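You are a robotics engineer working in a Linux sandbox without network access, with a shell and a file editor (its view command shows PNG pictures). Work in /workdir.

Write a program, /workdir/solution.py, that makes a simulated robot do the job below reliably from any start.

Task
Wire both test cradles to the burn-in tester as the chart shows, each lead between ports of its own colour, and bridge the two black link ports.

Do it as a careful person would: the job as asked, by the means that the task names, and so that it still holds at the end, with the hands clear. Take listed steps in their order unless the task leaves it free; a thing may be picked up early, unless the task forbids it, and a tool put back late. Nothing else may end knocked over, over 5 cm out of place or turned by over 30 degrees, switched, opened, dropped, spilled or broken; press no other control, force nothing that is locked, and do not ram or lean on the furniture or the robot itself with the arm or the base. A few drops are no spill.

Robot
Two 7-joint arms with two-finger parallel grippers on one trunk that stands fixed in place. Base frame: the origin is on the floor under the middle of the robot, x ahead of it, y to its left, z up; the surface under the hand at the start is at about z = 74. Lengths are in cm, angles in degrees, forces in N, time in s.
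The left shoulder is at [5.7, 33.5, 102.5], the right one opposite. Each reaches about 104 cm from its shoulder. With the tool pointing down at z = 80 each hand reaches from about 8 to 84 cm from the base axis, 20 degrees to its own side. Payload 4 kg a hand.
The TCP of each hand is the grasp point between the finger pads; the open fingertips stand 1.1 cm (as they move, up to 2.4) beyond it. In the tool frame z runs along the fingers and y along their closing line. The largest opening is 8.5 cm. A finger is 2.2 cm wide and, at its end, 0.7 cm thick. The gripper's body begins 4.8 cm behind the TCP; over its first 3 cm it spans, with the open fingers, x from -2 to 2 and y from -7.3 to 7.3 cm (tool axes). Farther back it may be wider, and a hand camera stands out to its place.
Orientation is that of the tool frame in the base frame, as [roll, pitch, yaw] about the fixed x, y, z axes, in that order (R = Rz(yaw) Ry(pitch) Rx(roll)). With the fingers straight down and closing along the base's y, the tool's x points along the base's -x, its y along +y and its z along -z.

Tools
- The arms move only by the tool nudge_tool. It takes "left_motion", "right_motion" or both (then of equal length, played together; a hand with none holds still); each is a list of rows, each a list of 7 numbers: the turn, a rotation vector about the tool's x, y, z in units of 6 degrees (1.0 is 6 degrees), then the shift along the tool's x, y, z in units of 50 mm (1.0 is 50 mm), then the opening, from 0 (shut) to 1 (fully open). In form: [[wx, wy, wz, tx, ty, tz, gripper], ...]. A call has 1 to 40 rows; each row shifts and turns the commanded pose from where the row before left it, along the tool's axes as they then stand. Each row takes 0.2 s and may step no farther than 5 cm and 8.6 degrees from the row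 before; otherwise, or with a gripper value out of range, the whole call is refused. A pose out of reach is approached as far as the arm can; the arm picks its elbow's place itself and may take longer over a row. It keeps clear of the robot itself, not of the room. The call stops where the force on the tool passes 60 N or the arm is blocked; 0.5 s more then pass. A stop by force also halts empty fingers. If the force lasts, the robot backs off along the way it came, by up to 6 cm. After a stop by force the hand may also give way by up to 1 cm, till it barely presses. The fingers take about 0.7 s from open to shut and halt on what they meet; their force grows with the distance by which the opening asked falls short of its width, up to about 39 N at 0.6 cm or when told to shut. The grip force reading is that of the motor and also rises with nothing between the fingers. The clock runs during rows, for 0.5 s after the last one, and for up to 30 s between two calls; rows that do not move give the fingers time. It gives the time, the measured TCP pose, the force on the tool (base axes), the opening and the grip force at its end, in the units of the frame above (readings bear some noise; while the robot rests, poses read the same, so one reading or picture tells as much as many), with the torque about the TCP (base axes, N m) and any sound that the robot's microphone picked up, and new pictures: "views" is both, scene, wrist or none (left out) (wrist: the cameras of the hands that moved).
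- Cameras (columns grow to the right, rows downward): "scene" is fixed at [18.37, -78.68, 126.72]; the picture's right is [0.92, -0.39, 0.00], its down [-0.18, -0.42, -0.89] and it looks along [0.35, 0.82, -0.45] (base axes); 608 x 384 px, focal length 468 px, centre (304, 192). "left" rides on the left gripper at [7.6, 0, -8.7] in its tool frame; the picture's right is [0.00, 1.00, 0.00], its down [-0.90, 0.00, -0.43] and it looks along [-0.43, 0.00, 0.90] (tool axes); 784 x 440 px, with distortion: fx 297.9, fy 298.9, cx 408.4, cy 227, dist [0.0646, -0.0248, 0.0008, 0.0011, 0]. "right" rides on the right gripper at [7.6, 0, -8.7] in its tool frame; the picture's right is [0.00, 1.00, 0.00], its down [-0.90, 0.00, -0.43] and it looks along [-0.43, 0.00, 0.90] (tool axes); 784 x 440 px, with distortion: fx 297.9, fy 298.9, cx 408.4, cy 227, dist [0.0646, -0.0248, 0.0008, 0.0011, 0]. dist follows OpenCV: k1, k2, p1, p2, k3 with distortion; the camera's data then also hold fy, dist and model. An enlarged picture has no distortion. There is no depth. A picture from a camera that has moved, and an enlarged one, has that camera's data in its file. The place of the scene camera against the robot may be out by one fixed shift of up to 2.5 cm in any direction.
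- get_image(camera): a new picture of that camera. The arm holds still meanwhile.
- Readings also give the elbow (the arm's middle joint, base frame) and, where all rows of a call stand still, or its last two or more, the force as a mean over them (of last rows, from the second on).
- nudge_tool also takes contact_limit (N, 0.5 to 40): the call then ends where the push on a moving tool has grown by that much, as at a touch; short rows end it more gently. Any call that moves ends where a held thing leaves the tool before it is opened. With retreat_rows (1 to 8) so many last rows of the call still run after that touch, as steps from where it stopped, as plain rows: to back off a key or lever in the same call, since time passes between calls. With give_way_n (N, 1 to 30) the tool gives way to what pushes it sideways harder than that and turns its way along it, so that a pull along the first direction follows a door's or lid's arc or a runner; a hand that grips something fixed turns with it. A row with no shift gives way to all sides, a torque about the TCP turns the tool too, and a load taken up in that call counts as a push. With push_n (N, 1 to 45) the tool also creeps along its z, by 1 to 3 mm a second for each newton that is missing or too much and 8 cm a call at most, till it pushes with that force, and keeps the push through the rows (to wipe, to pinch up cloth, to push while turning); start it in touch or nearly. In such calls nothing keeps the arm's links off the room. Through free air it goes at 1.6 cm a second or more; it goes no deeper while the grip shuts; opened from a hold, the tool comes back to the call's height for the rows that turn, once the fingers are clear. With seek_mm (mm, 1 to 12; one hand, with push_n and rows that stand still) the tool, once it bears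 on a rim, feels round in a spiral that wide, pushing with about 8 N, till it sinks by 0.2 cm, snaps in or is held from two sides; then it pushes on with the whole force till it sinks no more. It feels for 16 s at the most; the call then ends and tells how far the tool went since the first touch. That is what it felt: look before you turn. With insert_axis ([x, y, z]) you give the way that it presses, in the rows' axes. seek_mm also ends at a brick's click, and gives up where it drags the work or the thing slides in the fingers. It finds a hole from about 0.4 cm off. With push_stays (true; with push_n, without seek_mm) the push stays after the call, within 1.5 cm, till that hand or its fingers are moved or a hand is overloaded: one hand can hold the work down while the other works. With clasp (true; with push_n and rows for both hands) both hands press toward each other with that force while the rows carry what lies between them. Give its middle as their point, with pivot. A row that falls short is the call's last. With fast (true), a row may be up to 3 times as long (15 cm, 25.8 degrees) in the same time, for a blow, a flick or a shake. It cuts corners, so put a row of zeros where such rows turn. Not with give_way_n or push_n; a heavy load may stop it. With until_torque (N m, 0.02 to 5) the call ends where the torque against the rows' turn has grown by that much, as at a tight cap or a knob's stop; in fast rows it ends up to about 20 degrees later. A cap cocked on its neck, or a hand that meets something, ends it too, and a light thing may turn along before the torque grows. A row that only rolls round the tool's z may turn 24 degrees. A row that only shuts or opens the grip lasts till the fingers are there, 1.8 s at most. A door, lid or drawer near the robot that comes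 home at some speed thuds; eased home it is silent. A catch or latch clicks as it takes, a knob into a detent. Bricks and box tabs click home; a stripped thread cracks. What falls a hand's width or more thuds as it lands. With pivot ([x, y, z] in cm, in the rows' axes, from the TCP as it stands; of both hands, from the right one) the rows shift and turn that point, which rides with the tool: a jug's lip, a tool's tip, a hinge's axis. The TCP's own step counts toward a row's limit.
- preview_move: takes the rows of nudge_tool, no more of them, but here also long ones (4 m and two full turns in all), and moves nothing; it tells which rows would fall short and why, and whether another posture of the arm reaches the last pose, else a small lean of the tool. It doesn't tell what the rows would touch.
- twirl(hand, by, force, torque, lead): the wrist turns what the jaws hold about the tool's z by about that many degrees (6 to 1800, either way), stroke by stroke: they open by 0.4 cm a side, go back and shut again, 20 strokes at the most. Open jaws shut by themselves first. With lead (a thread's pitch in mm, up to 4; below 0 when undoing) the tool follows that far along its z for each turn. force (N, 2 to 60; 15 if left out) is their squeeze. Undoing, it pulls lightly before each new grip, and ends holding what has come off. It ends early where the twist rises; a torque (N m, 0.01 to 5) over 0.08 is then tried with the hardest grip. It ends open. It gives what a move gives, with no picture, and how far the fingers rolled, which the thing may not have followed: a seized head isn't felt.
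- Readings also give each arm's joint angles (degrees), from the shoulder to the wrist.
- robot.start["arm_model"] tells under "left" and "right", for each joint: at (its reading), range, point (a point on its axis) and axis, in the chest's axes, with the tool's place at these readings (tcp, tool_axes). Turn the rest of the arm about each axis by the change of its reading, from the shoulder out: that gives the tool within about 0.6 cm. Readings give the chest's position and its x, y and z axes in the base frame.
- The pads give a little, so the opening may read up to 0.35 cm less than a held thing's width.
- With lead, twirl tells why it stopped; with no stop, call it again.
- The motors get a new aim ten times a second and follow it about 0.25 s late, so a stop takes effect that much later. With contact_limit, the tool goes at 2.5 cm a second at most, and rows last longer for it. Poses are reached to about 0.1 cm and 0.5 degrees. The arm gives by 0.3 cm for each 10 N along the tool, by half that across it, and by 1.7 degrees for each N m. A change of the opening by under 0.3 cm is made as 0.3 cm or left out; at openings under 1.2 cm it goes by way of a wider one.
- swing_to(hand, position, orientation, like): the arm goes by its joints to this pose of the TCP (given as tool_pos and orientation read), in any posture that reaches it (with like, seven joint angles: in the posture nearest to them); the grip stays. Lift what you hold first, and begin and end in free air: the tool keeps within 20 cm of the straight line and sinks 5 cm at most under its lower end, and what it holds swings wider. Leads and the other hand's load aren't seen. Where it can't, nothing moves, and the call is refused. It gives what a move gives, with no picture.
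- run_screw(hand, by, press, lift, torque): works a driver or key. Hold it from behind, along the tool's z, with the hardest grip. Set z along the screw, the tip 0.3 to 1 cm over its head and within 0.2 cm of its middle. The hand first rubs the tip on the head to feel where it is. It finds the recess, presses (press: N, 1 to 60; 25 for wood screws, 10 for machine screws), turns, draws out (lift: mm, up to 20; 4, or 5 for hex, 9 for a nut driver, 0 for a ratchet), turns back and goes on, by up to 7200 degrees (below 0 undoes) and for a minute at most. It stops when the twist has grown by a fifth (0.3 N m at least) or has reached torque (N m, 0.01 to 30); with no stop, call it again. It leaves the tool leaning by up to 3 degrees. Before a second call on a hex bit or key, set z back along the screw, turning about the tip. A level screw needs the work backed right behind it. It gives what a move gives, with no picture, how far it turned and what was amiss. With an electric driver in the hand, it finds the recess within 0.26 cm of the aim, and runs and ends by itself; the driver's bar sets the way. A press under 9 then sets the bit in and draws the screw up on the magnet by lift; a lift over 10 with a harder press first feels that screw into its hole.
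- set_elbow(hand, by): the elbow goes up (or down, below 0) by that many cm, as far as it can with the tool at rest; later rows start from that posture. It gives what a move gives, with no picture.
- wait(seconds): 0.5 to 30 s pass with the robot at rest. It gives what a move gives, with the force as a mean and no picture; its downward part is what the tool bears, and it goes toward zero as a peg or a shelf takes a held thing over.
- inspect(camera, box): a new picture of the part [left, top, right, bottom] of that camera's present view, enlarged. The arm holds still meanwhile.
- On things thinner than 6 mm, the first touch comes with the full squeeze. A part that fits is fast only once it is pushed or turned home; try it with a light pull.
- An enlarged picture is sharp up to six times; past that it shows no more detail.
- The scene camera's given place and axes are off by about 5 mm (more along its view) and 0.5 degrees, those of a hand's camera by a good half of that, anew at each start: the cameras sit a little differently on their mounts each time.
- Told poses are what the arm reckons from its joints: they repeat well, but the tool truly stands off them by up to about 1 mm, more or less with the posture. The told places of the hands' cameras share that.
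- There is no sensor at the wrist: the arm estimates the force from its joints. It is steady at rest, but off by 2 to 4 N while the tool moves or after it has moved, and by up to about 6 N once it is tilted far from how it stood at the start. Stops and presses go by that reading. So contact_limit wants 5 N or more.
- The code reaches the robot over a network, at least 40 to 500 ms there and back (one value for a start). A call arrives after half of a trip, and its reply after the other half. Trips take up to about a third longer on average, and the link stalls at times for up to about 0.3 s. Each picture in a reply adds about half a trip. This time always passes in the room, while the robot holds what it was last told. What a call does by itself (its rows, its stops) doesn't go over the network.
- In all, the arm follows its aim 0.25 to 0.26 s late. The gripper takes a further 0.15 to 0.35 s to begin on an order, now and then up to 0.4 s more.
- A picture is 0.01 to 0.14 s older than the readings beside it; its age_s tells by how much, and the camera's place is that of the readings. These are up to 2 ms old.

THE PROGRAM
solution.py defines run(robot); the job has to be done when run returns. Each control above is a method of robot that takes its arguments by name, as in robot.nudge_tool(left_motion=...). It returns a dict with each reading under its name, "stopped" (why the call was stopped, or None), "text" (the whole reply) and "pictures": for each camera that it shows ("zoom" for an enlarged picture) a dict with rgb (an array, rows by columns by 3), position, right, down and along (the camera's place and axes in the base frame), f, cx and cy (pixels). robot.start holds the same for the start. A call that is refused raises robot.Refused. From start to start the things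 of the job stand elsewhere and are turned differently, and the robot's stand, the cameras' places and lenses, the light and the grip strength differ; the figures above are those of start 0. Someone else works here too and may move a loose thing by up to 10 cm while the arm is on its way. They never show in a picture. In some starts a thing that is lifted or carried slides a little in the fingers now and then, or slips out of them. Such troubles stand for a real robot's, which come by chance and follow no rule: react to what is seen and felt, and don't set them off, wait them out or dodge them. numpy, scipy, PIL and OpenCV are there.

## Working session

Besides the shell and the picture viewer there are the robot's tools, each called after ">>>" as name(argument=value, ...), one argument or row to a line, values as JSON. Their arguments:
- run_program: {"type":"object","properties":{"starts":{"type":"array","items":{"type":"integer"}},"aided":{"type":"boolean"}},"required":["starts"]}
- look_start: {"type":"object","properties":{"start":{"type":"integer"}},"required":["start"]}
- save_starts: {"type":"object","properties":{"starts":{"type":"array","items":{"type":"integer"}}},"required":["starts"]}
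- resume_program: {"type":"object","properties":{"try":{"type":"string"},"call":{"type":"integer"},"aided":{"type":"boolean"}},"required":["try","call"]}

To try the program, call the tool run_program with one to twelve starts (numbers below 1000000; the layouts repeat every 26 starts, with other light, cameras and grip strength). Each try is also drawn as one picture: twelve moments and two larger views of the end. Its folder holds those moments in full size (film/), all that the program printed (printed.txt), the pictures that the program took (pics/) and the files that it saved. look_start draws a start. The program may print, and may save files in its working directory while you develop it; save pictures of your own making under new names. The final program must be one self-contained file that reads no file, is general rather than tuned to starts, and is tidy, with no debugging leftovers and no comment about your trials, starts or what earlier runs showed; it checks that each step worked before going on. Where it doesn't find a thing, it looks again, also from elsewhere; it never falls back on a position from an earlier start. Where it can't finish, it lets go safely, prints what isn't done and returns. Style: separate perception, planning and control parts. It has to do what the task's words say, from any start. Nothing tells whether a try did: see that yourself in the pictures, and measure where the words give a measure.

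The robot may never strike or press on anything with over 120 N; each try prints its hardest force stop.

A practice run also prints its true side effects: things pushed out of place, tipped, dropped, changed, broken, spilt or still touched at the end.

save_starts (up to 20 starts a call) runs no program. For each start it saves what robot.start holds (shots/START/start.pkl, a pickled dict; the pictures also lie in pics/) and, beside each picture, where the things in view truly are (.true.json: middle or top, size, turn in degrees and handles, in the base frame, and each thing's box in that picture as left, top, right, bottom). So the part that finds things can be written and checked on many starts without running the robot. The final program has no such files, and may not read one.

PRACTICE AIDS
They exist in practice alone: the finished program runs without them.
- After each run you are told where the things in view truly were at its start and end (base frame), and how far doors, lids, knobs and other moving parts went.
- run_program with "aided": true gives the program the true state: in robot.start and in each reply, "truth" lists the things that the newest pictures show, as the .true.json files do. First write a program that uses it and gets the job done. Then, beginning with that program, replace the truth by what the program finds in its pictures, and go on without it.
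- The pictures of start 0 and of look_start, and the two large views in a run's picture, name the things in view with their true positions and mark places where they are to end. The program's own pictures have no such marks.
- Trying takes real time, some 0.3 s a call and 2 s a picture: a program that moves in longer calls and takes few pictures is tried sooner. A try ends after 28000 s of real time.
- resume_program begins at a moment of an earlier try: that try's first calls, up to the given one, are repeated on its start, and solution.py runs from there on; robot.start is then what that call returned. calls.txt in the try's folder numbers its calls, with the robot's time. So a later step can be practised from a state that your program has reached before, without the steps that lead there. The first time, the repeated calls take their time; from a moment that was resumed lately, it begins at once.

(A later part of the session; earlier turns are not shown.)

View /workdir/view/m1.png

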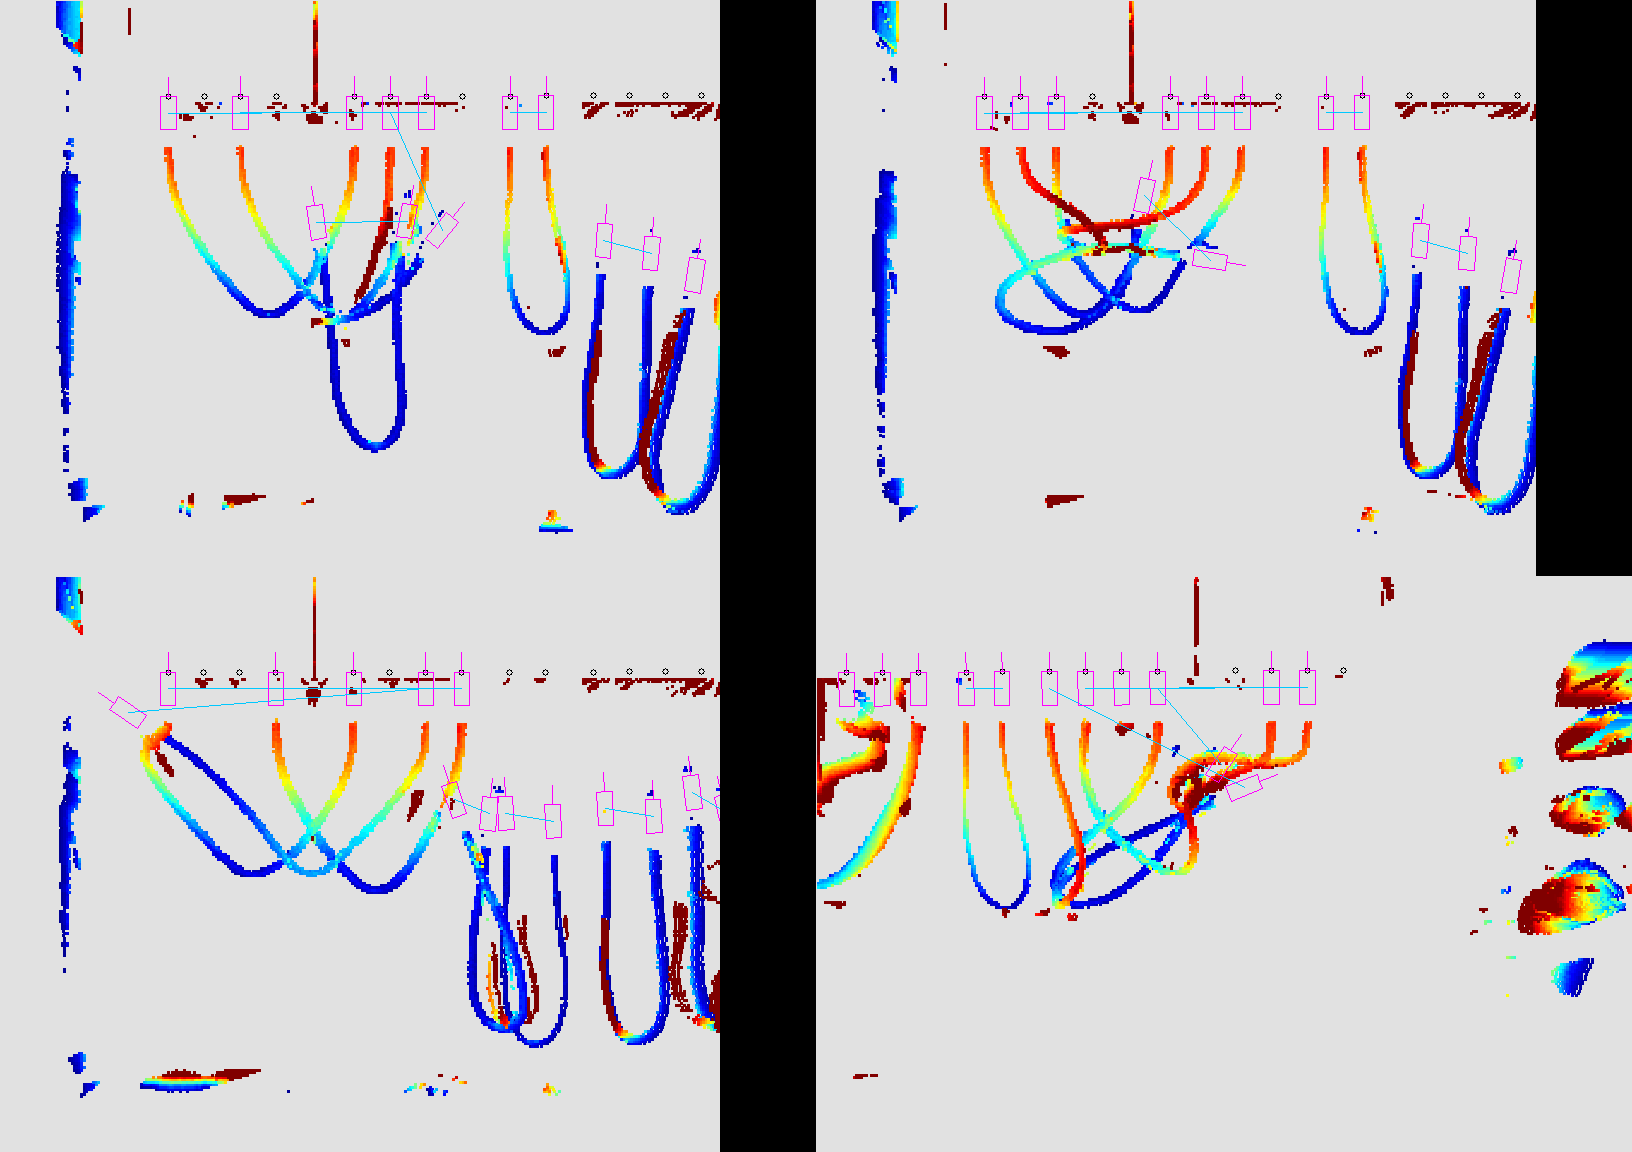

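```bash
cd /workdir && ls && wc -l src/* dev/*.py dev/*.sh && cat src/a_model.py src/b_view.py
```

```text
dev
pics
runs
shots
solution.py
src
start0
view
  155 src/a_model.py
  232 src/b_view.py
  248 src/c_leads.py
  298 src/d_plan.py
   79 src/e_arm.py
  223 src/f_job.py
   29 dev/base.py
   32 dev/cam.py
   26 dev/hooks.py
   15 dev/montage.py
   57 dev/off.py
   11 dev/pick.py
    9 dev/story.py
   25 dev/sum.py
   17 dev/t1.py
   13 dev/t2.py
   16 dev/t3.py
    9 dev/t4.py
   16 dev/x1.py
    4 dev/build.sh
    3 dev/lg.sh
    5 dev/show.sh
 1522 total
"""Wire two test cradles to a burn-in tester and bridge its link ports.

Parts of this file:
  models      what the plugs, the ports and the gripper look like
  perception  camera calibration, port map, loose plugs, cords, obstacles
  planning    which plug to take next, how to reach it and where to put it
  control     arm motion, picking, plugging in, and the job itself

Lengths are in cm, angles in degrees, forces in N.
"""
import itertools
from dataclasses import dataclass, field

import cv2
import numpy as np
from scipy import ndimage
from scipy.optimize import least_squares
from scipy.spatial import cKDTree
from scipy.spatial.transform import Rotation

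# ======================================================================
# Models
# ======================================================================

UP = np.array([0.0, 0.0, 1.0])
SIDE = {"left": 1.0, "right": -1.0}

RED, BLUE, GREEN, YELLOW, BLACK = range(1, 6)
COLOUR_NAME = {RED: "red", BLUE: "blue", GREEN: "green", YELLOW: "yellow", BLACK: "black"}
HUE_RANGE = {RED: (342, 376), BLUE: (208, 242), GREEN: (112, 152), YELLOW: (38, 62)}

# The ports from left to right, and the pairs of them that the chart joins.
CHANNEL = (RED, BLUE, GREEN, YELLOW)
PORT_COLOUR = CHANNEL * 2 + (BLACK, BLACK) + CHANNEL * 2
PORT_PANEL = ("cradle A",) * 4 + ("tester",) * 10 + ("cradle B",) * 4
CHART = [(k, k + 4) for k in (0, 1, 2, 3, 10, 11, 12, 13)] + [(8, 9)]
PANEL_HEIGHT = {"cradle A": 7.6, "tester": 9.2, "cradle B": 7.6}
PANEL_BORDER, PANEL_DEPTH = 2.6, 15.0
NOMINAL_TABLE = 74.0
PORT_HEIGHT = 4.22
PORT_PITCH = 3.0
HOLE_RADIUS, RING_RADIUS, DISC_RADIUS = 0.24, 0.33, 1.0

# A plug's frame: origin in the middle of its body, x toward the pin.
BODY_HALF_LENGTH, BODY_HALF_WIDTH, BODY_ROUNDING = 1.4, 0.65, 0.2
PIN_TIP, PIN_RADIUS = 3.0, 0.2
SLEEVE_END, SLEEVE_RADII = -2.5, (0.45, 0.3)
CORD_RADIUS, CORD_LENGTH = 0.2, 38.0

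FULL_OPENING = 8.5
PAD_HALF_LENGTH = 1.1
# Height over the fingertips, reach beyond the pad's face, half width of the finger.
FINGER_PROFILE = np.array([
    (0.0, 0.8, 1.1), (0.55, 0.8, 1.1), (0.7, 1.25, 1.1), (3.2, 1.55, 1.35), (3.7, 1.7, 1.95),
    (4.4, 3.1, 1.95), (5.1, 3.3, 1.95), (8.7, 5.9, 2.0), (10.5, 5.9, 3.9)])


class Pose:
    """A rigid frame given by its origin p and the columns of R."""

    def __init__(self, p, R):
        self.p, self.R = np.array(p, float), np.array(R, float)

    def __matmul__(self, other):
        return Pose(self.to_world(other.p), self.R @ other.R)

    def inverse(self):
        return Pose(-self.p @ self.R, self.R.T)

    def to_world(self, points):
        return np.asarray(points, float) @ self.R.T + self.p

    def to_local(self, points):
        return (np.asarray(points, float) - self.p) @ self.R

    def shifted(self, by):
        return Pose(self.p + by, self.R)

    def nudged(self, change):
        """The frame after a shift and a turn (six numbers) along its own axes."""
        return self @ Pose(change[:3], Rotation.from_rotvec(change[3:], degrees=True).as_matrix())

    @property
    def yaw(self):
        """Heading of a plug's x, or of the side that a tool's camera looks to."""
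        return np.degrees(np.arctan2(-self.R[0, 1], self.R[1, 1]))


def turn(axis, degrees):
    return Rotation.from_euler(axis, degrees, degrees=True).as_matrix()


def wrap(degrees):
    return (degrees + 180.0) % 360.0 - 180.0


def unit(v):
    return v / np.maximum(np.linalg.norm(v, axis=-1, keepdims=True), 1e-9)


def soften(misses):
    """Residuals for a least-squares fit in which stray matches count for little."""
    return misses / (1 + misses ** 2) ** 0.3


def fingers_down(yaw=0.0, tilt=0.0, roll=0.0):
    """Tool axes with the fingers pointing down, then tilted forward."""
    return turn("z", yaw) @ turn("x", roll) @ turn("y", -tilt) @ np.diag([-1.0, 1.0, -1.0])


def fingertip_reach(opening):
    """How far the fingertips stand beyond the TCP."""
    return np.sqrt(5.75 ** 2 - (opening / 2 - 0.57) ** 2) - 3.33


def finger_solids(opening):
    """Corner points of convex solids that enclose the fingers, in the tool frame."""
    tip, pad = fingertip_reach(opening), opening / 2
    sections = [
        [(tip, pad, pad + 0.8, 1.1), (tip - 3.8, pad, pad + 0.8, 1.1)],
        [(tip - 0.6, pad + 0.5, pad + 1.3, 0.8), (tip - 3.8, pad + 0.5, pad + 1.8, 1.2)],
        [(tip - 3.7, pad + 0.1, pad + 3.0, 1.9), (-7.0, 0.6, 7.3, 2.0)]]
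    return [np.array([(sx * half, side * y, z) for z, inner, outer, half in section
                      for y in (inner, outer) for sx in (-1, 1)])
            for section in sections for side in (-1, 1)]


def in_gripper(points, tool, opening, margin):
    """Which points the hand, with the gap between its fingers, meets on its way along z to this pose."""
    x, y, z = tool.to_local(points).T
    height = fingertip_reach(opening) - z
    reach, half_width = (np.interp(height, FINGER_PROFILE[:, 0], FINGER_PROFILE[:, k]) for k in (1, 2))
    fingers = (height > -margin) & (abs(x) < half_width + margin) & (abs(y) < opening / 2 + reach + margin)
    camera = (z < -5.5) & (x > 0) & (x < 11) & (abs(y) < 4)
    return fingers | camera


def plug_solids():
    """Surface points of the plug's body and of its cord sleeve, both convex."""
    angles = np.radians(np.arange(0, 360, 15) + 7.5)
    circle = np.column_stack([np.cos(angles), np.sin(angles)])
    section = np.sign(circle) * (BODY_HALF_WIDTH - BODY_ROUNDING) + BODY_ROUNDING * circle

    def ring(x, outline):
        return np.column_stack([np.full(len(outline), x), outline])

    body = [ring(s * x, section * k) for s in (-1, 1)
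            for x, k in ((BODY_HALF_LENGTH, 0.92), (BODY_HALF_LENGTH - 0.06, 1.0))]
    sleeve = [ring(-BODY_HALF_LENGTH, SLEEVE_RADII[0] * circle), ring(SLEEVE_END, SLEEVE_RADII[1] * circle)]
    return np.vstack(body), np.vstack(sleeve)


PLUG_BODY, PLUG_SLEEVE = plug_solids()


# ======================================================================
# Perception: pictures
# ======================================================================

HIDDEN = 9


@dataclass
class Camera:
    """What has been learnt about one hand camera."""
    mount_error: np.ndarray = field(default_factory=lambda: np.zeros(6))
    table_colour: np.ndarray = None


class View:
    """One picture of a hand camera, with the tool's pose and opening at that time."""

    def __init__(self, picture, camera, tool, opening):
        axes = np.column_stack([picture["right"], picture["down"], picture["along"]])
        self.told = Pose(picture["position"], Rotation.from_matrix(axes).as_matrix())
        self.pose = self.told.nudged(camera.mount_error)
        self.tool, self.opening = tool, opening
        self.focal = np.array([picture["f"], picture.get("fy", picture["f"])])
        self.centre = np.array([picture["cx"], picture["cy"]])
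        self.dist = np.array(picture.get("dist", np.zeros(5)), float)
        rgb = np.asarray(picture["rgb"], np.float32)
        self.size = np.array(rgb.shape[1::-1])
        if camera.table_colour is None:
            camera.table_colour = np.median(rgb[20:150, 200:600].reshape(-1, 3), axis=0)
        self.rgb = rgb / camera.table_colour.astype(np.float32)
        self.fingers = self.silhouette([tool.to_world(s) for s in finger_solids(opening)], grow=5)
        self.hsv = cv2.cvtColor(cv2.GaussianBlur(self.rgb, (0, 0), 0.6), cv2.COLOR_RGB2HSV)
        self.brightness = min(float(np.median(self.hsv[..., 2][~self.fingers & (self.hsv[..., 1] < 0.2)])), 1.1)
        self.labels = self._classify()
        self._strengths = {}

    def _classify(self):
        """Each pixel's lead colour, 0 for none and HIDDEN where a finger is."""
        hue, saturation, value = cv2.split(self.hsv)
        labels = np.zeros(hue.shape, np.uint8)
        labels[value < 0.5 * self.brightness] = BLACK
        for colour, (low, high) in HUE_RANGE.items():
            labels[((hue - low) % 360 < high - low) & (saturation > 0.3) & (saturation * value > 0.15)] = colour
        labels[self.fingers] = HIDDEN
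        return labels

    def strength(self, colour):
        """How much each pixel looks like a lead of this colour, from 0 to 1."""
        if colour not in self._strengths:
            hue, saturation, value = cv2.split(self.hsv)
            if colour == BLACK:
                strength = (0.85 - value / self.brightness) / 0.5
            else:
                off = (wrap(hue - sum(HUE_RANGE[colour]) / 2) / 24) ** 2
                strength = saturation * value * np.exp(-off * off) / (0.35 + 0.2 * self.brightness)
            self._strengths[colour] = np.clip(strength, 0, 1)
        return self._strengths[colour]

    def _distort(self, x, y):
        k1, k2, p1, p2, k3 = self.dist
        r2 = np.minimum(x * x + y * y, 3.0)
        gain = 1 + r2 * (k1 + r2 * (k2 + r2 * k3))
        return (x * gain + 2 * p1 * x * y + p2 * (r2 + 2 * x * x),
                y * gain + 2 * p2 * x * y + p1 * (r2 + 2 * y * y))

    def project(self, points, pose=None):
        local = (pose or self.pose).to_local(points)
        depth = np.maximum(local[..., 2], 0.5)
        return np.stack(self._distort(local[..., 0] / depth, local[..., 1] / depth), -1) * self.focal + self.centre

    def rays(self, pixels):
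        seen = (np.asarray(pixels, float) - self.centre) / self.focal
        ideal = seen.copy()
        for _ in range(8):
            ideal += seen - np.stack(self._distort(ideal[..., 0], ideal[..., 1]), -1)
        return np.concatenate([ideal, np.ones_like(ideal[..., :1])], -1) @ self.pose.R.T

    def on_level(self, pixels, z):
        """Where the pixels' rays meet the level plane at height z."""
        rays = self.rays(pixels)
        return self.pose.p + rays * ((z - self.pose.p[2]) / np.minimum(rays[..., 2:], -1e-3))

    def silhouette(self, solids, grow=0):
        mask = np.zeros(self.size[::-1], np.uint8)
        for solid in solids:
            outline = cv2.convexHull(np.round(self.project(solid) - 0.5).clip(-9e3, 9e3).astype(np.int32))
            cv2.fillConvexPoly(mask, outline, 1)
        return cv2.dilate(mask, np.ones((2 * grow + 1,) * 2, np.uint8)) > 0

    def labels_at(self, points, labels=None):
        return sample(self.labels if labels is None else labels, self.project(points), cv2.INTER_NEAREST, HIDDEN)


def sample(image, pixels, mode=cv2.INTER_LINEAR, outside=0):
    """The image's values at an array of pixel positions of any shape."""
    shape, flat = pixels.shape[:-1], pixels.reshape(-1, 2).astype(np.float32) - 0.5
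    padded = np.zeros((len(flat) // 1024 + 1, 1024, 2), np.float32)
    padded.reshape(-1, 2)[:len(flat)] = flat
    values = cv2.remap(image, padded, None, mode, borderMode=cv2.BORDER_CONSTANT, borderValue=outside)
    return values.reshape((-1,) + image.shape[2:])[:len(flat)].reshape(shape + image.shape[2:])


# ======================================================================
# Perception: ports
# ======================================================================

class Rig:
    """The row of ports and the three boxes that carry them."""

    def __init__(self, ports):
        self.ports = np.array(ports, float)
        along = np.linalg.svd(self.ports[:, :2] - self.ports[:, :2].mean(0))[2][0]
        self.yaw = np.degrees(np.arctan(-along[0] / along[1]))
        self.table = np.median(self.ports[:, 2]) - PORT_HEIGHT
        self.frame = Pose([*self.ports[:, :2].mean(0), self.table], turn("z", self.yaw))
        self.inward, self.leftward = self.frame.R[:, 0], self.frame.R[:, 1]

    def port_pose(self, port):
        return Pose(self.ports[port], self.frame.R)

    def seat(self, port):
        """The pose of a plug that is home in this port."""
        return self.port_pose(port).shifted(-BODY_HALF_LENGTH * self.inward)

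    def boxes(self):
        """The low and high corner of each box, in the rig's frame."""
        offsets = self.frame.to_local(self.ports)[:, 1]
        for panel, height in PANEL_HEIGHT.items():
            span = offsets[np.array(PORT_PANEL) == panel]
            yield np.array([0, span.min() - PANEL_BORDER, 0]), np.array([PANEL_DEPTH, span.max() + PANEL_BORDER, height])

    def in_boxes(self, points, margin=0.0):
        local = self.frame.to_local(points)
        return np.any([((local > low - margin) & (local < high + margin)).all(-1) for low, high in self.boxes()], 0)


def find_rig(view):
    """A rough port map from one picture that shows all four channels, or None."""
    spots = {}
    for colour in CHANNEL:
        _, _, stats, centres = cv2.connectedComponentsWithStats((view.labels == colour).astype(np.uint8))
        plausible = (stats[:, 4] > 25) & (stats[:, 4] < 900)
        spots[colour] = view.on_level(centres[plausible] + 0.5, NOMINAL_TABLE + PORT_HEIGHT)
    channels = []
    for first in spots[RED]:
        row = [first]
        for colour in CHANNEL[1:]:
            gaps = np.linalg.norm(spots[colour] - (row[-1] - [0, PORT_PITCH, 0]), axis=1)
            if len(gaps) and gaps.min() < 0.9:
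                row.append(spots[colour][gaps.argmin()])
        if len(row) == len(CHANNEL):
            channels.append(np.array(row))
    channels.sort(key=lambda row: -row[0, 1])
    for rows in itertools.combinations(channels, 4):
        middle = (rows[1][-1] + rows[2][0]) / 2
        half = unit(rows[1][-1] - rows[2][0]) * PORT_PITCH / 2
        rig = Rig(np.vstack([rows[0], rows[1], middle + half, middle - half, rows[2], rows[3]]))
        if abs(rig.frame.to_local(rig.ports)[:, 0]).max() < 1.0:
            return rig
    return None


def locate_port(view, guess, radius, search):
    """The pixel of an empty port's middle near the guessed pose, or None.

    The panel is rectified and matched with the port's pattern out to the
    given radius; in the weakest colour channel all ports look alike.
    """
    step = radius / 30
    ticks = step * np.arange(-30 - round(search / step), 31 + round(search / step))
    pixels = view.project(guess.to_world(np.stack(np.broadcast_arrays(0.0, ticks[None], ticks[:, None]), -1)))
    patch = sample(view.rgb.min(2), pixels)
    r = step * np.hypot(*np.mgrid[-30:31, -30:31])
    pattern = np.select([r < HOLE_RADIUS, r < RING_RADIUS, r < DISC_RADIUS], [0.25, 0.8, 0.27], 1.0)
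    match = cv2.matchTemplate(patch, cv2.GaussianBlur(pattern.astype(np.float32), (0, 0), 0.04 / step),
                              cv2.TM_CCOEFF_NORMED)
    row, col = np.unravel_index(match.argmax(), match.shape)
    if match[row, col] < 0.6 or not (0 < row < len(match) - 1 and 0 < col < len(match) - 1):
        return None
    offset = [ticks[30 + i] + step * (c - a) / (2 * (2 * b - a - c) + 1e-9)
              for i, (a, b, c) in ((col, match[row, col - 1:col + 2]), (row, match[row - 1:row + 2, col]))]
    return view.project(guess.to_world([0.0, *offset]))


def sight_ports(view, rig, search):
    """The numbers and pixels of the empty ports that this view shows well."""
    corners = 1.6 * np.array([(0, a, b) for a in (-1, 0, 1) for b in (-1, 0, 1)])
    found = {k: locate_port(view, rig.port_pose(k), 1.25, search) for k in range(len(rig.ports))
             if (view.labels_at(rig.port_pose(k).to_world(corners)) != HIDDEN).all()
             and unit(rig.ports[k] - view.pose.p) @ rig.inward > 0.45}
    ports = [k for k in found if found[k] is not None]
    return ports, np.array([found[k] for k in ports]).reshape(-1, 2)


def calibrate(views, rig):
    """Fit the camera's mounting error and the ports to pictures from several sides.

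    Returns the error, the port map in this arm's own reckoning and the number
    of sightings of each port that agree with the fit.
    """
    frame, offsets = rig.frame, rig.frame.to_local(rig.ports)[:, 1]
    nominal = np.column_stack([np.zeros(len(offsets)), offsets, np.full(len(offsets), PORT_HEIGHT)])
    spread = np.concatenate([[0.3] * 3 + [0.4] * 3, [1, 1, 0.02, 0.05, 0.01, 1], [0.02, 0.3, 0.02] * len(offsets)])
    expected = np.zeros(len(spread))
    expected[8] = NOMINAL_TABLE - rig.table

    def ports_of(x):
        return frame.nudged(x[6:12]).to_world(nominal + x[12:].reshape(-1, 3))

    def misses(x):
        ports = ports_of(x)
        return [view.project(ports[seen], view.told.nudged(x[:6])) - pixels
                for view, (seen, pixels) in zip(views, sightings)]

    def residuals(x):
        pitches = np.diff(offsets + x[13::3])[abs(np.diff(offsets) + PORT_PITCH) < 0.5] + PORT_PITCH
        return np.concatenate([soften(miss.ravel() / 0.8) for miss in misses(x)]
                              + [(x - expected) / spread, pitches / 0.02])

    best = expected
    for search in (1.4, 0.6):
        sightings = [sight_ports(view, rig, search) for view in views]
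        best = least_squares(residuals, best, x_scale=spread, max_nfev=15).x
        rig = Rig(ports_of(best))
        for view in views:
            view.pose = view.told.nudged(best[:6])
    support = np.zeros(len(offsets), int)
    for (seen, _), miss in zip(sightings, misses(best)):
        support[seen] += np.linalg.norm(miss, axis=1) < 2.5
    return best[:6], rig, support
```

```bash
cd /workdir && cat src/c_leads.py
```

```text
# ======================================================================
# Perception: plugs and cords
# ======================================================================

VOXEL = 0.2
LYING_SPREAD = np.array([0.6, 0.6, 0.3, 2.0, 8.0, 15.0])


@dataclass(eq=False)
class Plug:
    colour: int
    pose: Pose
    port: int = None
    quality: float = 1.0
    partner: "Plug" = None
    cord: np.ndarray = None


@dataclass
class Scene:
    """What one survey shows: the plugs, loose or seated, and points along all the cords."""
    plugs: list
    cords: np.ndarray

    @property
    def loose(self):
        return [plug for plug in self.plugs if plug.port is None]


def grid_points(low, high, step):
    ticks = [np.arange(a, b, step, dtype=np.float32) for a, b in zip(low, high)]
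    return np.stack(np.meshgrid(*ticks, indexing="ij"), -1).reshape(-1, 3)


def carve(views, label_maps, points):
    """Keep the points that no view shows as empty, with each view's label for them."""
    labels = np.zeros((len(points), 0), np.uint8)
    for view, label_map in zip(views, label_maps):
        seen = view.labels_at(points, label_map)
        points, labels = points[seen > 0], np.column_stack([labels, seen])[seen > 0]
    return points, labels


def by_colour(points, labels):
    """Sort carved points by the colour that most of the views give them."""
    needed = np.maximum(2, 0.6 * (labels != HIDDEN).sum(1))
    return {colour: points[(labels == colour).sum(1) >= needed] for colour in COLOUR_NAME}


def cord_cores(voxels):
    """The middle of each upright run of voxels."""
    starts = np.flatnonzero(np.linalg.norm(np.diff(voxels, axis=0, prepend=np.zeros((1, 3))), axis=1) > 1.1 * VOXEL)
    return (voxels[starts] + voxels[np.append(starts[1:], len(voxels))[:len(starts)] - 1]) / 2


def find_clutter(views, rig, low, high):
    """The points filled by things that stand on the table and are neither leads nor boxes."""
    maps = []
    for view in views:
        _, saturation, value = cv2.split(cv2.GaussianBlur(view.hsv, (0, 0), 0.8))
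        edges = cv2.morphologyEx(value, cv2.MORPH_GRADIENT, np.ones((3, 3), np.uint8)) > 0.09 * view.brightness
        odd = (edges | (saturation > 0.25) | (value > 1.3 * view.brightness)).astype(np.uint8)
        odd[cv2.dilate(view.labels, np.ones((7, 7), np.uint8)) > 0] = 0
        for operation, size in ((cv2.MORPH_CLOSE, 17), (cv2.MORPH_TOPHAT, 55), (cv2.MORPH_OPEN, 15)):
            odd = cv2.morphologyEx(odd, operation, cv2.getStructuringElement(cv2.MORPH_ELLIPSE, (size, size)))
        maps.append(np.where(odd > 0, 1, np.where(view.labels > 0, HIDDEN, 0)).astype(np.uint8))
    points, labels = carve(views, maps, grid_points([*low[:2], rig.table + 1.5], high, 2 * VOXEL))
    return points[((labels == 1).sum(1) >= 3) & ~rig.in_boxes(points, 2.0)]


def plug_outline(view, pose):
    """Points of the plug's frame along its outline in this view, and their outward normals."""
    hulls = []
    for solid in (PLUG_BODY, PLUG_SLEEVE):
        pixels = view.project(pose.to_world(solid)).astype(np.float32)
        order = cv2.convexHull(pixels, returnPoints=False).ravel()
        hulls.append((solid[np.append(order, order[0])], pixels[np.append(order, order[0])]))
    points, normals = [], []
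    for (corners, pixels), (_, other), count in zip(hulls, hulls[::-1], (56, 24)):
        run = np.append(0, np.cumsum(np.linalg.norm(np.diff(pixels, axis=0), axis=1)))
        marks = (np.arange(count) + 0.5) * run[-1] / count
        side = np.searchsorted(run, marks) - 1
        share = ((marks - run[side]) / (run[side + 1] - run[side]))[:, None]
        along = pixels[side + 1] - pixels[side]
        spots = corners[side] + share * (corners[side + 1] - corners[side])
        free = np.array([cv2.pointPolygonTest(other, tuple(map(float, q)), False) < 0
                         for q in pixels[side] + share * along])
        free &= (abs(spots[:, 0]) < BODY_HALF_LENGTH - 0.1) | (abs(spots[:, 1]) > CORD_RADIUS + 0.05)
        points.append(spots[free])
        normals.append(unit(along[free, ::-1] * [1, -1]))
    return np.vstack(points), np.vstack(normals)


def match_edges(view, colour, pose, reach):
    """Pair the plug's outline with the edges of its colour that lie within reach.

    Returns the outline points, their normals, the edge pixels, the picture's
    scale in pixels a cm, and how many outline points were in plain view.
    """
    points, normals = plug_outline(view, pose)
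    pixels = view.project(pose.to_world(points))
    scale = view.focal[0] / view.pose.to_local(pose.p)[2]
    step = max(0.5, scale / 50)
    offsets = step * np.arange(-round(reach * scale / step) - 3, round(reach * scale / step) + 4)
    lines = pixels[:, None] + offsets[:, None] * normals[:, None]
    profile = sample(view.strength(colour), lines)
    fall = np.pad(profile[:, :-4] - profile[:, 4:], ((0, 0), (2, 2)))
    peak = (fall * np.exp(-0.5 * (offsets / (reach * scale)) ** 2)).argmax(1)
    weight = np.maximum(fall, 0) ** 2 * (abs(np.arange(len(offsets)) - peak[:, None]) <= 3) + 1e-12
    edges = pixels + normals * ((weight * offsets).sum(1) / weight.sum(1))[:, None]
    inside, outside = (sample(view.labels, pixels + normals * scale * k, cv2.INTER_NEAREST, HIDDEN)
                       for k in (-0.15, 0.15))
    plain = np.isin(inside, (0, colour, BLACK)) & (outside != HIDDEN)
    good = plain & (fall[np.arange(len(fall)), peak] > 0.15)
    return points[good], normals[good], edges[good], scale, plain.sum()


def fit_plug(views, colour, guess, spread, reaches=(0.5, 0.3, 0.2)):
    """Refine a plug's pose on its outline in the views; spread says how far each axis may move.

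    Returns the pose and the share of the visible outline that it explains.
    """
    def misses(x):
        pose = guess.nudged(x[:6])
        return np.concatenate([((view.project(pose.to_world(points)) - edges) * normals).sum(1) / scale + x[6]
                               for view, (points, normals, edges, scale, _) in zip(views, matches)])

    def residuals(x):
        return np.concatenate([0.5 * soften(misses(x) / 0.05), x / np.append(spread, 0.02)])

    best = np.zeros(7)
    for reach in reaches:
        matches = [match_edges(view, colour, guess.nudged(best[:6]), reach) for view in views]
        best = least_squares(residuals, best, x_scale=np.append(spread, 0.02), max_nfev=8).x
    visible = sum(match[-1] for match in matches)
    return guess.nudged(best[:6]), (abs(misses(best)) < 0.1).sum() / max(visible, 20 * len(views))


def best_views(views, point):
    """The nearest views in which a point is not hidden."""
    return sorted(views, key=lambda view: (view.labels_at(point) == HIDDEN, np.linalg.norm(view.pose.p - point)))[:4]


def plug_template():
    """Probe points round a lying plug, weighted up where it is and down where it is not."""
    groups = [(np.arange(-1.2, 1.3, 0.4), (-0.5, 0, 0.5), 1.0), ((-1.8, -2.2, -2.6), (0,), 0.3),
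              ((1.9, 2.3), (-0.5, 0, 0.5), -0.4), ((-2.0, -2.4), (-0.8, 0.8), -0.2), ((-1, 0, 1), (-1.1, 1.1), -0.25)]
    probes = np.array([(x, y, 0, weight / len(xs) / len(ys)) for xs, ys, weight in groups for x in xs for y in ys])
    return probes[:, :3], probes[:, 3]


def find_loose_plugs(views, colour, voxels, table):
    """The plugs of one colour that lie on the table or on other leads."""
    voxels = voxels[(voxels[:, 2] > table + 0.6) & (voxels[:, 2] < table + 2.2)]
    if len(voxels) < 50:
        return []
    origin = voxels.min(0) - [4, 4, 0]
    cells = np.round((voxels - origin) / VOXEL).astype(int)
    filled = np.zeros(cells.max(0) + [21, 21, 1], np.uint8)
    filled[tuple(cells.T)] = 1
    thick = np.argwhere(ndimage.uniform_filter(filled.astype(np.float32), (5, 5, 1)) > 0.8)
    thick = thick[thick[:, 2] % 2 == 0]
    probes, weights = plug_template()
    yaws = np.arange(-180, 180, 10)
    scores = np.zeros((len(thick), len(yaws)))
    for k, yaw in enumerate(yaws):
        spots = thick[:, None] + np.round(probes @ turn("z", yaw).T / VOXEL).astype(int)
        scores[:, k] = filled[spots[..., 0], spots[..., 1], spots[..., 2]] @ weights
    centres, merit = origin + VOXEL * thick, scores.max(1, initial=0) - 0.015 * thick[:, 2]
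    plugs = []
    while len(merit) and merit.max() > 0.75:
        best = merit.argmax()
        guess = Pose(centres[best], turn("z", yaws[scores[best].argmax()]))
        pose, quality = fit_plug(best_views(views, guess.p), colour, guess, LYING_SPREAD)
        found = quality > 0.55 and all(np.linalg.norm(pose.p - plug.pose.p) > 1.0 for plug in plugs)
        if found:
            plugs.append(Plug(colour, pose, quality=quality))
            merit[(abs(pose.to_local(centres)[:, :2]) < [2.2, 0.9]).all(1)] = 0
        merit[(abs(guess.to_local(centres)[:, :2]) < [1.0, 0.6]).all(1)] = 0
    return plugs


def trace_cord(plug, others, voxels):
    """Follow a plug's cord from above by a beam search.

    Returns the cost of arriving at each of the other plugs, and the best path.
    """
    step, bends = 0.5, np.radians([-36, -18, -7, 0, 7, 18, 36])
    tree = cKDTree(np.unique(voxels[:, :2], axis=0))
    ends = [(other.pose.to_world([SLEEVE_END, 0, 0])[:2], unit(other.pose.R[:2, 0])) for other in others]
    paths = plug.pose.to_world([SLEEVE_END, 0, 0])[None, None, :2]
    headings, costs = np.array([np.arctan2(-plug.pose.R[1, 0], -plug.pose.R[0, 0])]), np.zeros(1)
    arrival, best_path = np.full(len(others), np.inf), None
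    for count in range(1, round(1.1 * CORD_LENGTH / step)):
        parent = np.repeat(np.arange(len(costs)), len(bends))
        bend = np.tile(bends, len(costs))
        headings = headings[parent] + bend
        ways = np.column_stack([np.cos(headings), np.sin(headings)])
        tips = paths[parent, -1] + step * ways
        off_cord = np.minimum(np.maximum(tree.query(tips, distance_upper_bound=1.0)[0] - 0.15, 0), 0.5)
        costs = costs[parent] + 2 * off_cord + 2 * bend ** 2
        order = costs.argsort()
        states = np.column_stack([tips / 0.3, headings / 0.25]).round()[order]
        keep = order[np.sort(np.unique(states, axis=0, return_index=True)[1])[:500]]
        paths = np.concatenate([paths[parent[keep]], tips[keep, None]], axis=1)
        headings, costs, ways = headings[keep], costs[keep], ways[keep]
        if count * step == 12:
            best_path = paths[0]
        if count * step > 0.6 * CORD_LENGTH:
            for k, (end, way) in enumerate(ends):
                total = costs + 3 * np.linalg.norm(paths[:, -1] - end, axis=1) + 4 * (1 - ways @ way)
                arrival[k] = min(arrival[k], total.min())
    heights = [np.median(voxels[near, 2]) if near else plug.pose.p[2]
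               for near in cKDTree(voxels[:, :2]).query_ball_point(best_path, 0.3)]
    return arrival, np.column_stack([best_path, heights])


def pair_plugs(plugs, voxels):
    """Give the plugs of one colour their cords and, where the cord can be followed, their partners."""
    costs = np.full((len(plugs),) * 2, np.inf)
    for k, plug in enumerate(plugs):
        costs[k], plug.cord = trace_cord(plug, plugs, voxels)
    costs = np.minimum(costs, costs.T)
    for a, b in sorted(itertools.combinations(range(len(plugs)), 2), key=lambda pair: costs[pair]):
        if costs[a, b] < 20 and plugs[a].partner is None and plugs[b].partner is None:
            plugs[a].partner, plugs[b].partner = plugs[b], plugs[a]


def read_scene(views, rig, low, high, plugged):
    """Find the plugs and cords between two corners of the bench, given the ports that should be in use."""
    maps = [np.where(view.labels > 0, view.labels, cv2.dilate(view.labels, np.ones((3, 3), np.uint8))) for view in views]
    points, labels = carve(views, maps, grid_points(low, high, VOXEL))
    clear = ~rig.in_boxes(points, 0.5)
    points, labels = points[clear], labels[clear]
    plugs = []
    for colour, voxels in by_colour(points, labels).items():
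        found = find_loose_plugs(views, colour, voxels, rig.table)
        found += [Plug(colour, rig.seat(port), port) for port in plugged if PORT_COLOUR[port] == colour
                  and (abs(rig.seat(port).to_local(voxels) + [0.4, 0, 0]) < [0.8, 0.5, 0.5]).all(1).sum() > 80]
        if found:
            pair_plugs(found, voxels)
        plugs += found
    solids = [plug.pose.to_world(solid) for plug in plugs for solid in (PLUG_BODY, PLUG_SLEEVE)]
    for k, view in enumerate(views):
        labels[view.labels_at(points, view.silhouette(solids, grow=3).astype(np.uint8)) > 0, k] = HIDDEN
    return Scene(plugs, np.vstack([cord_cores(voxels) for voxels in by_colour(points, labels).values()]))
```

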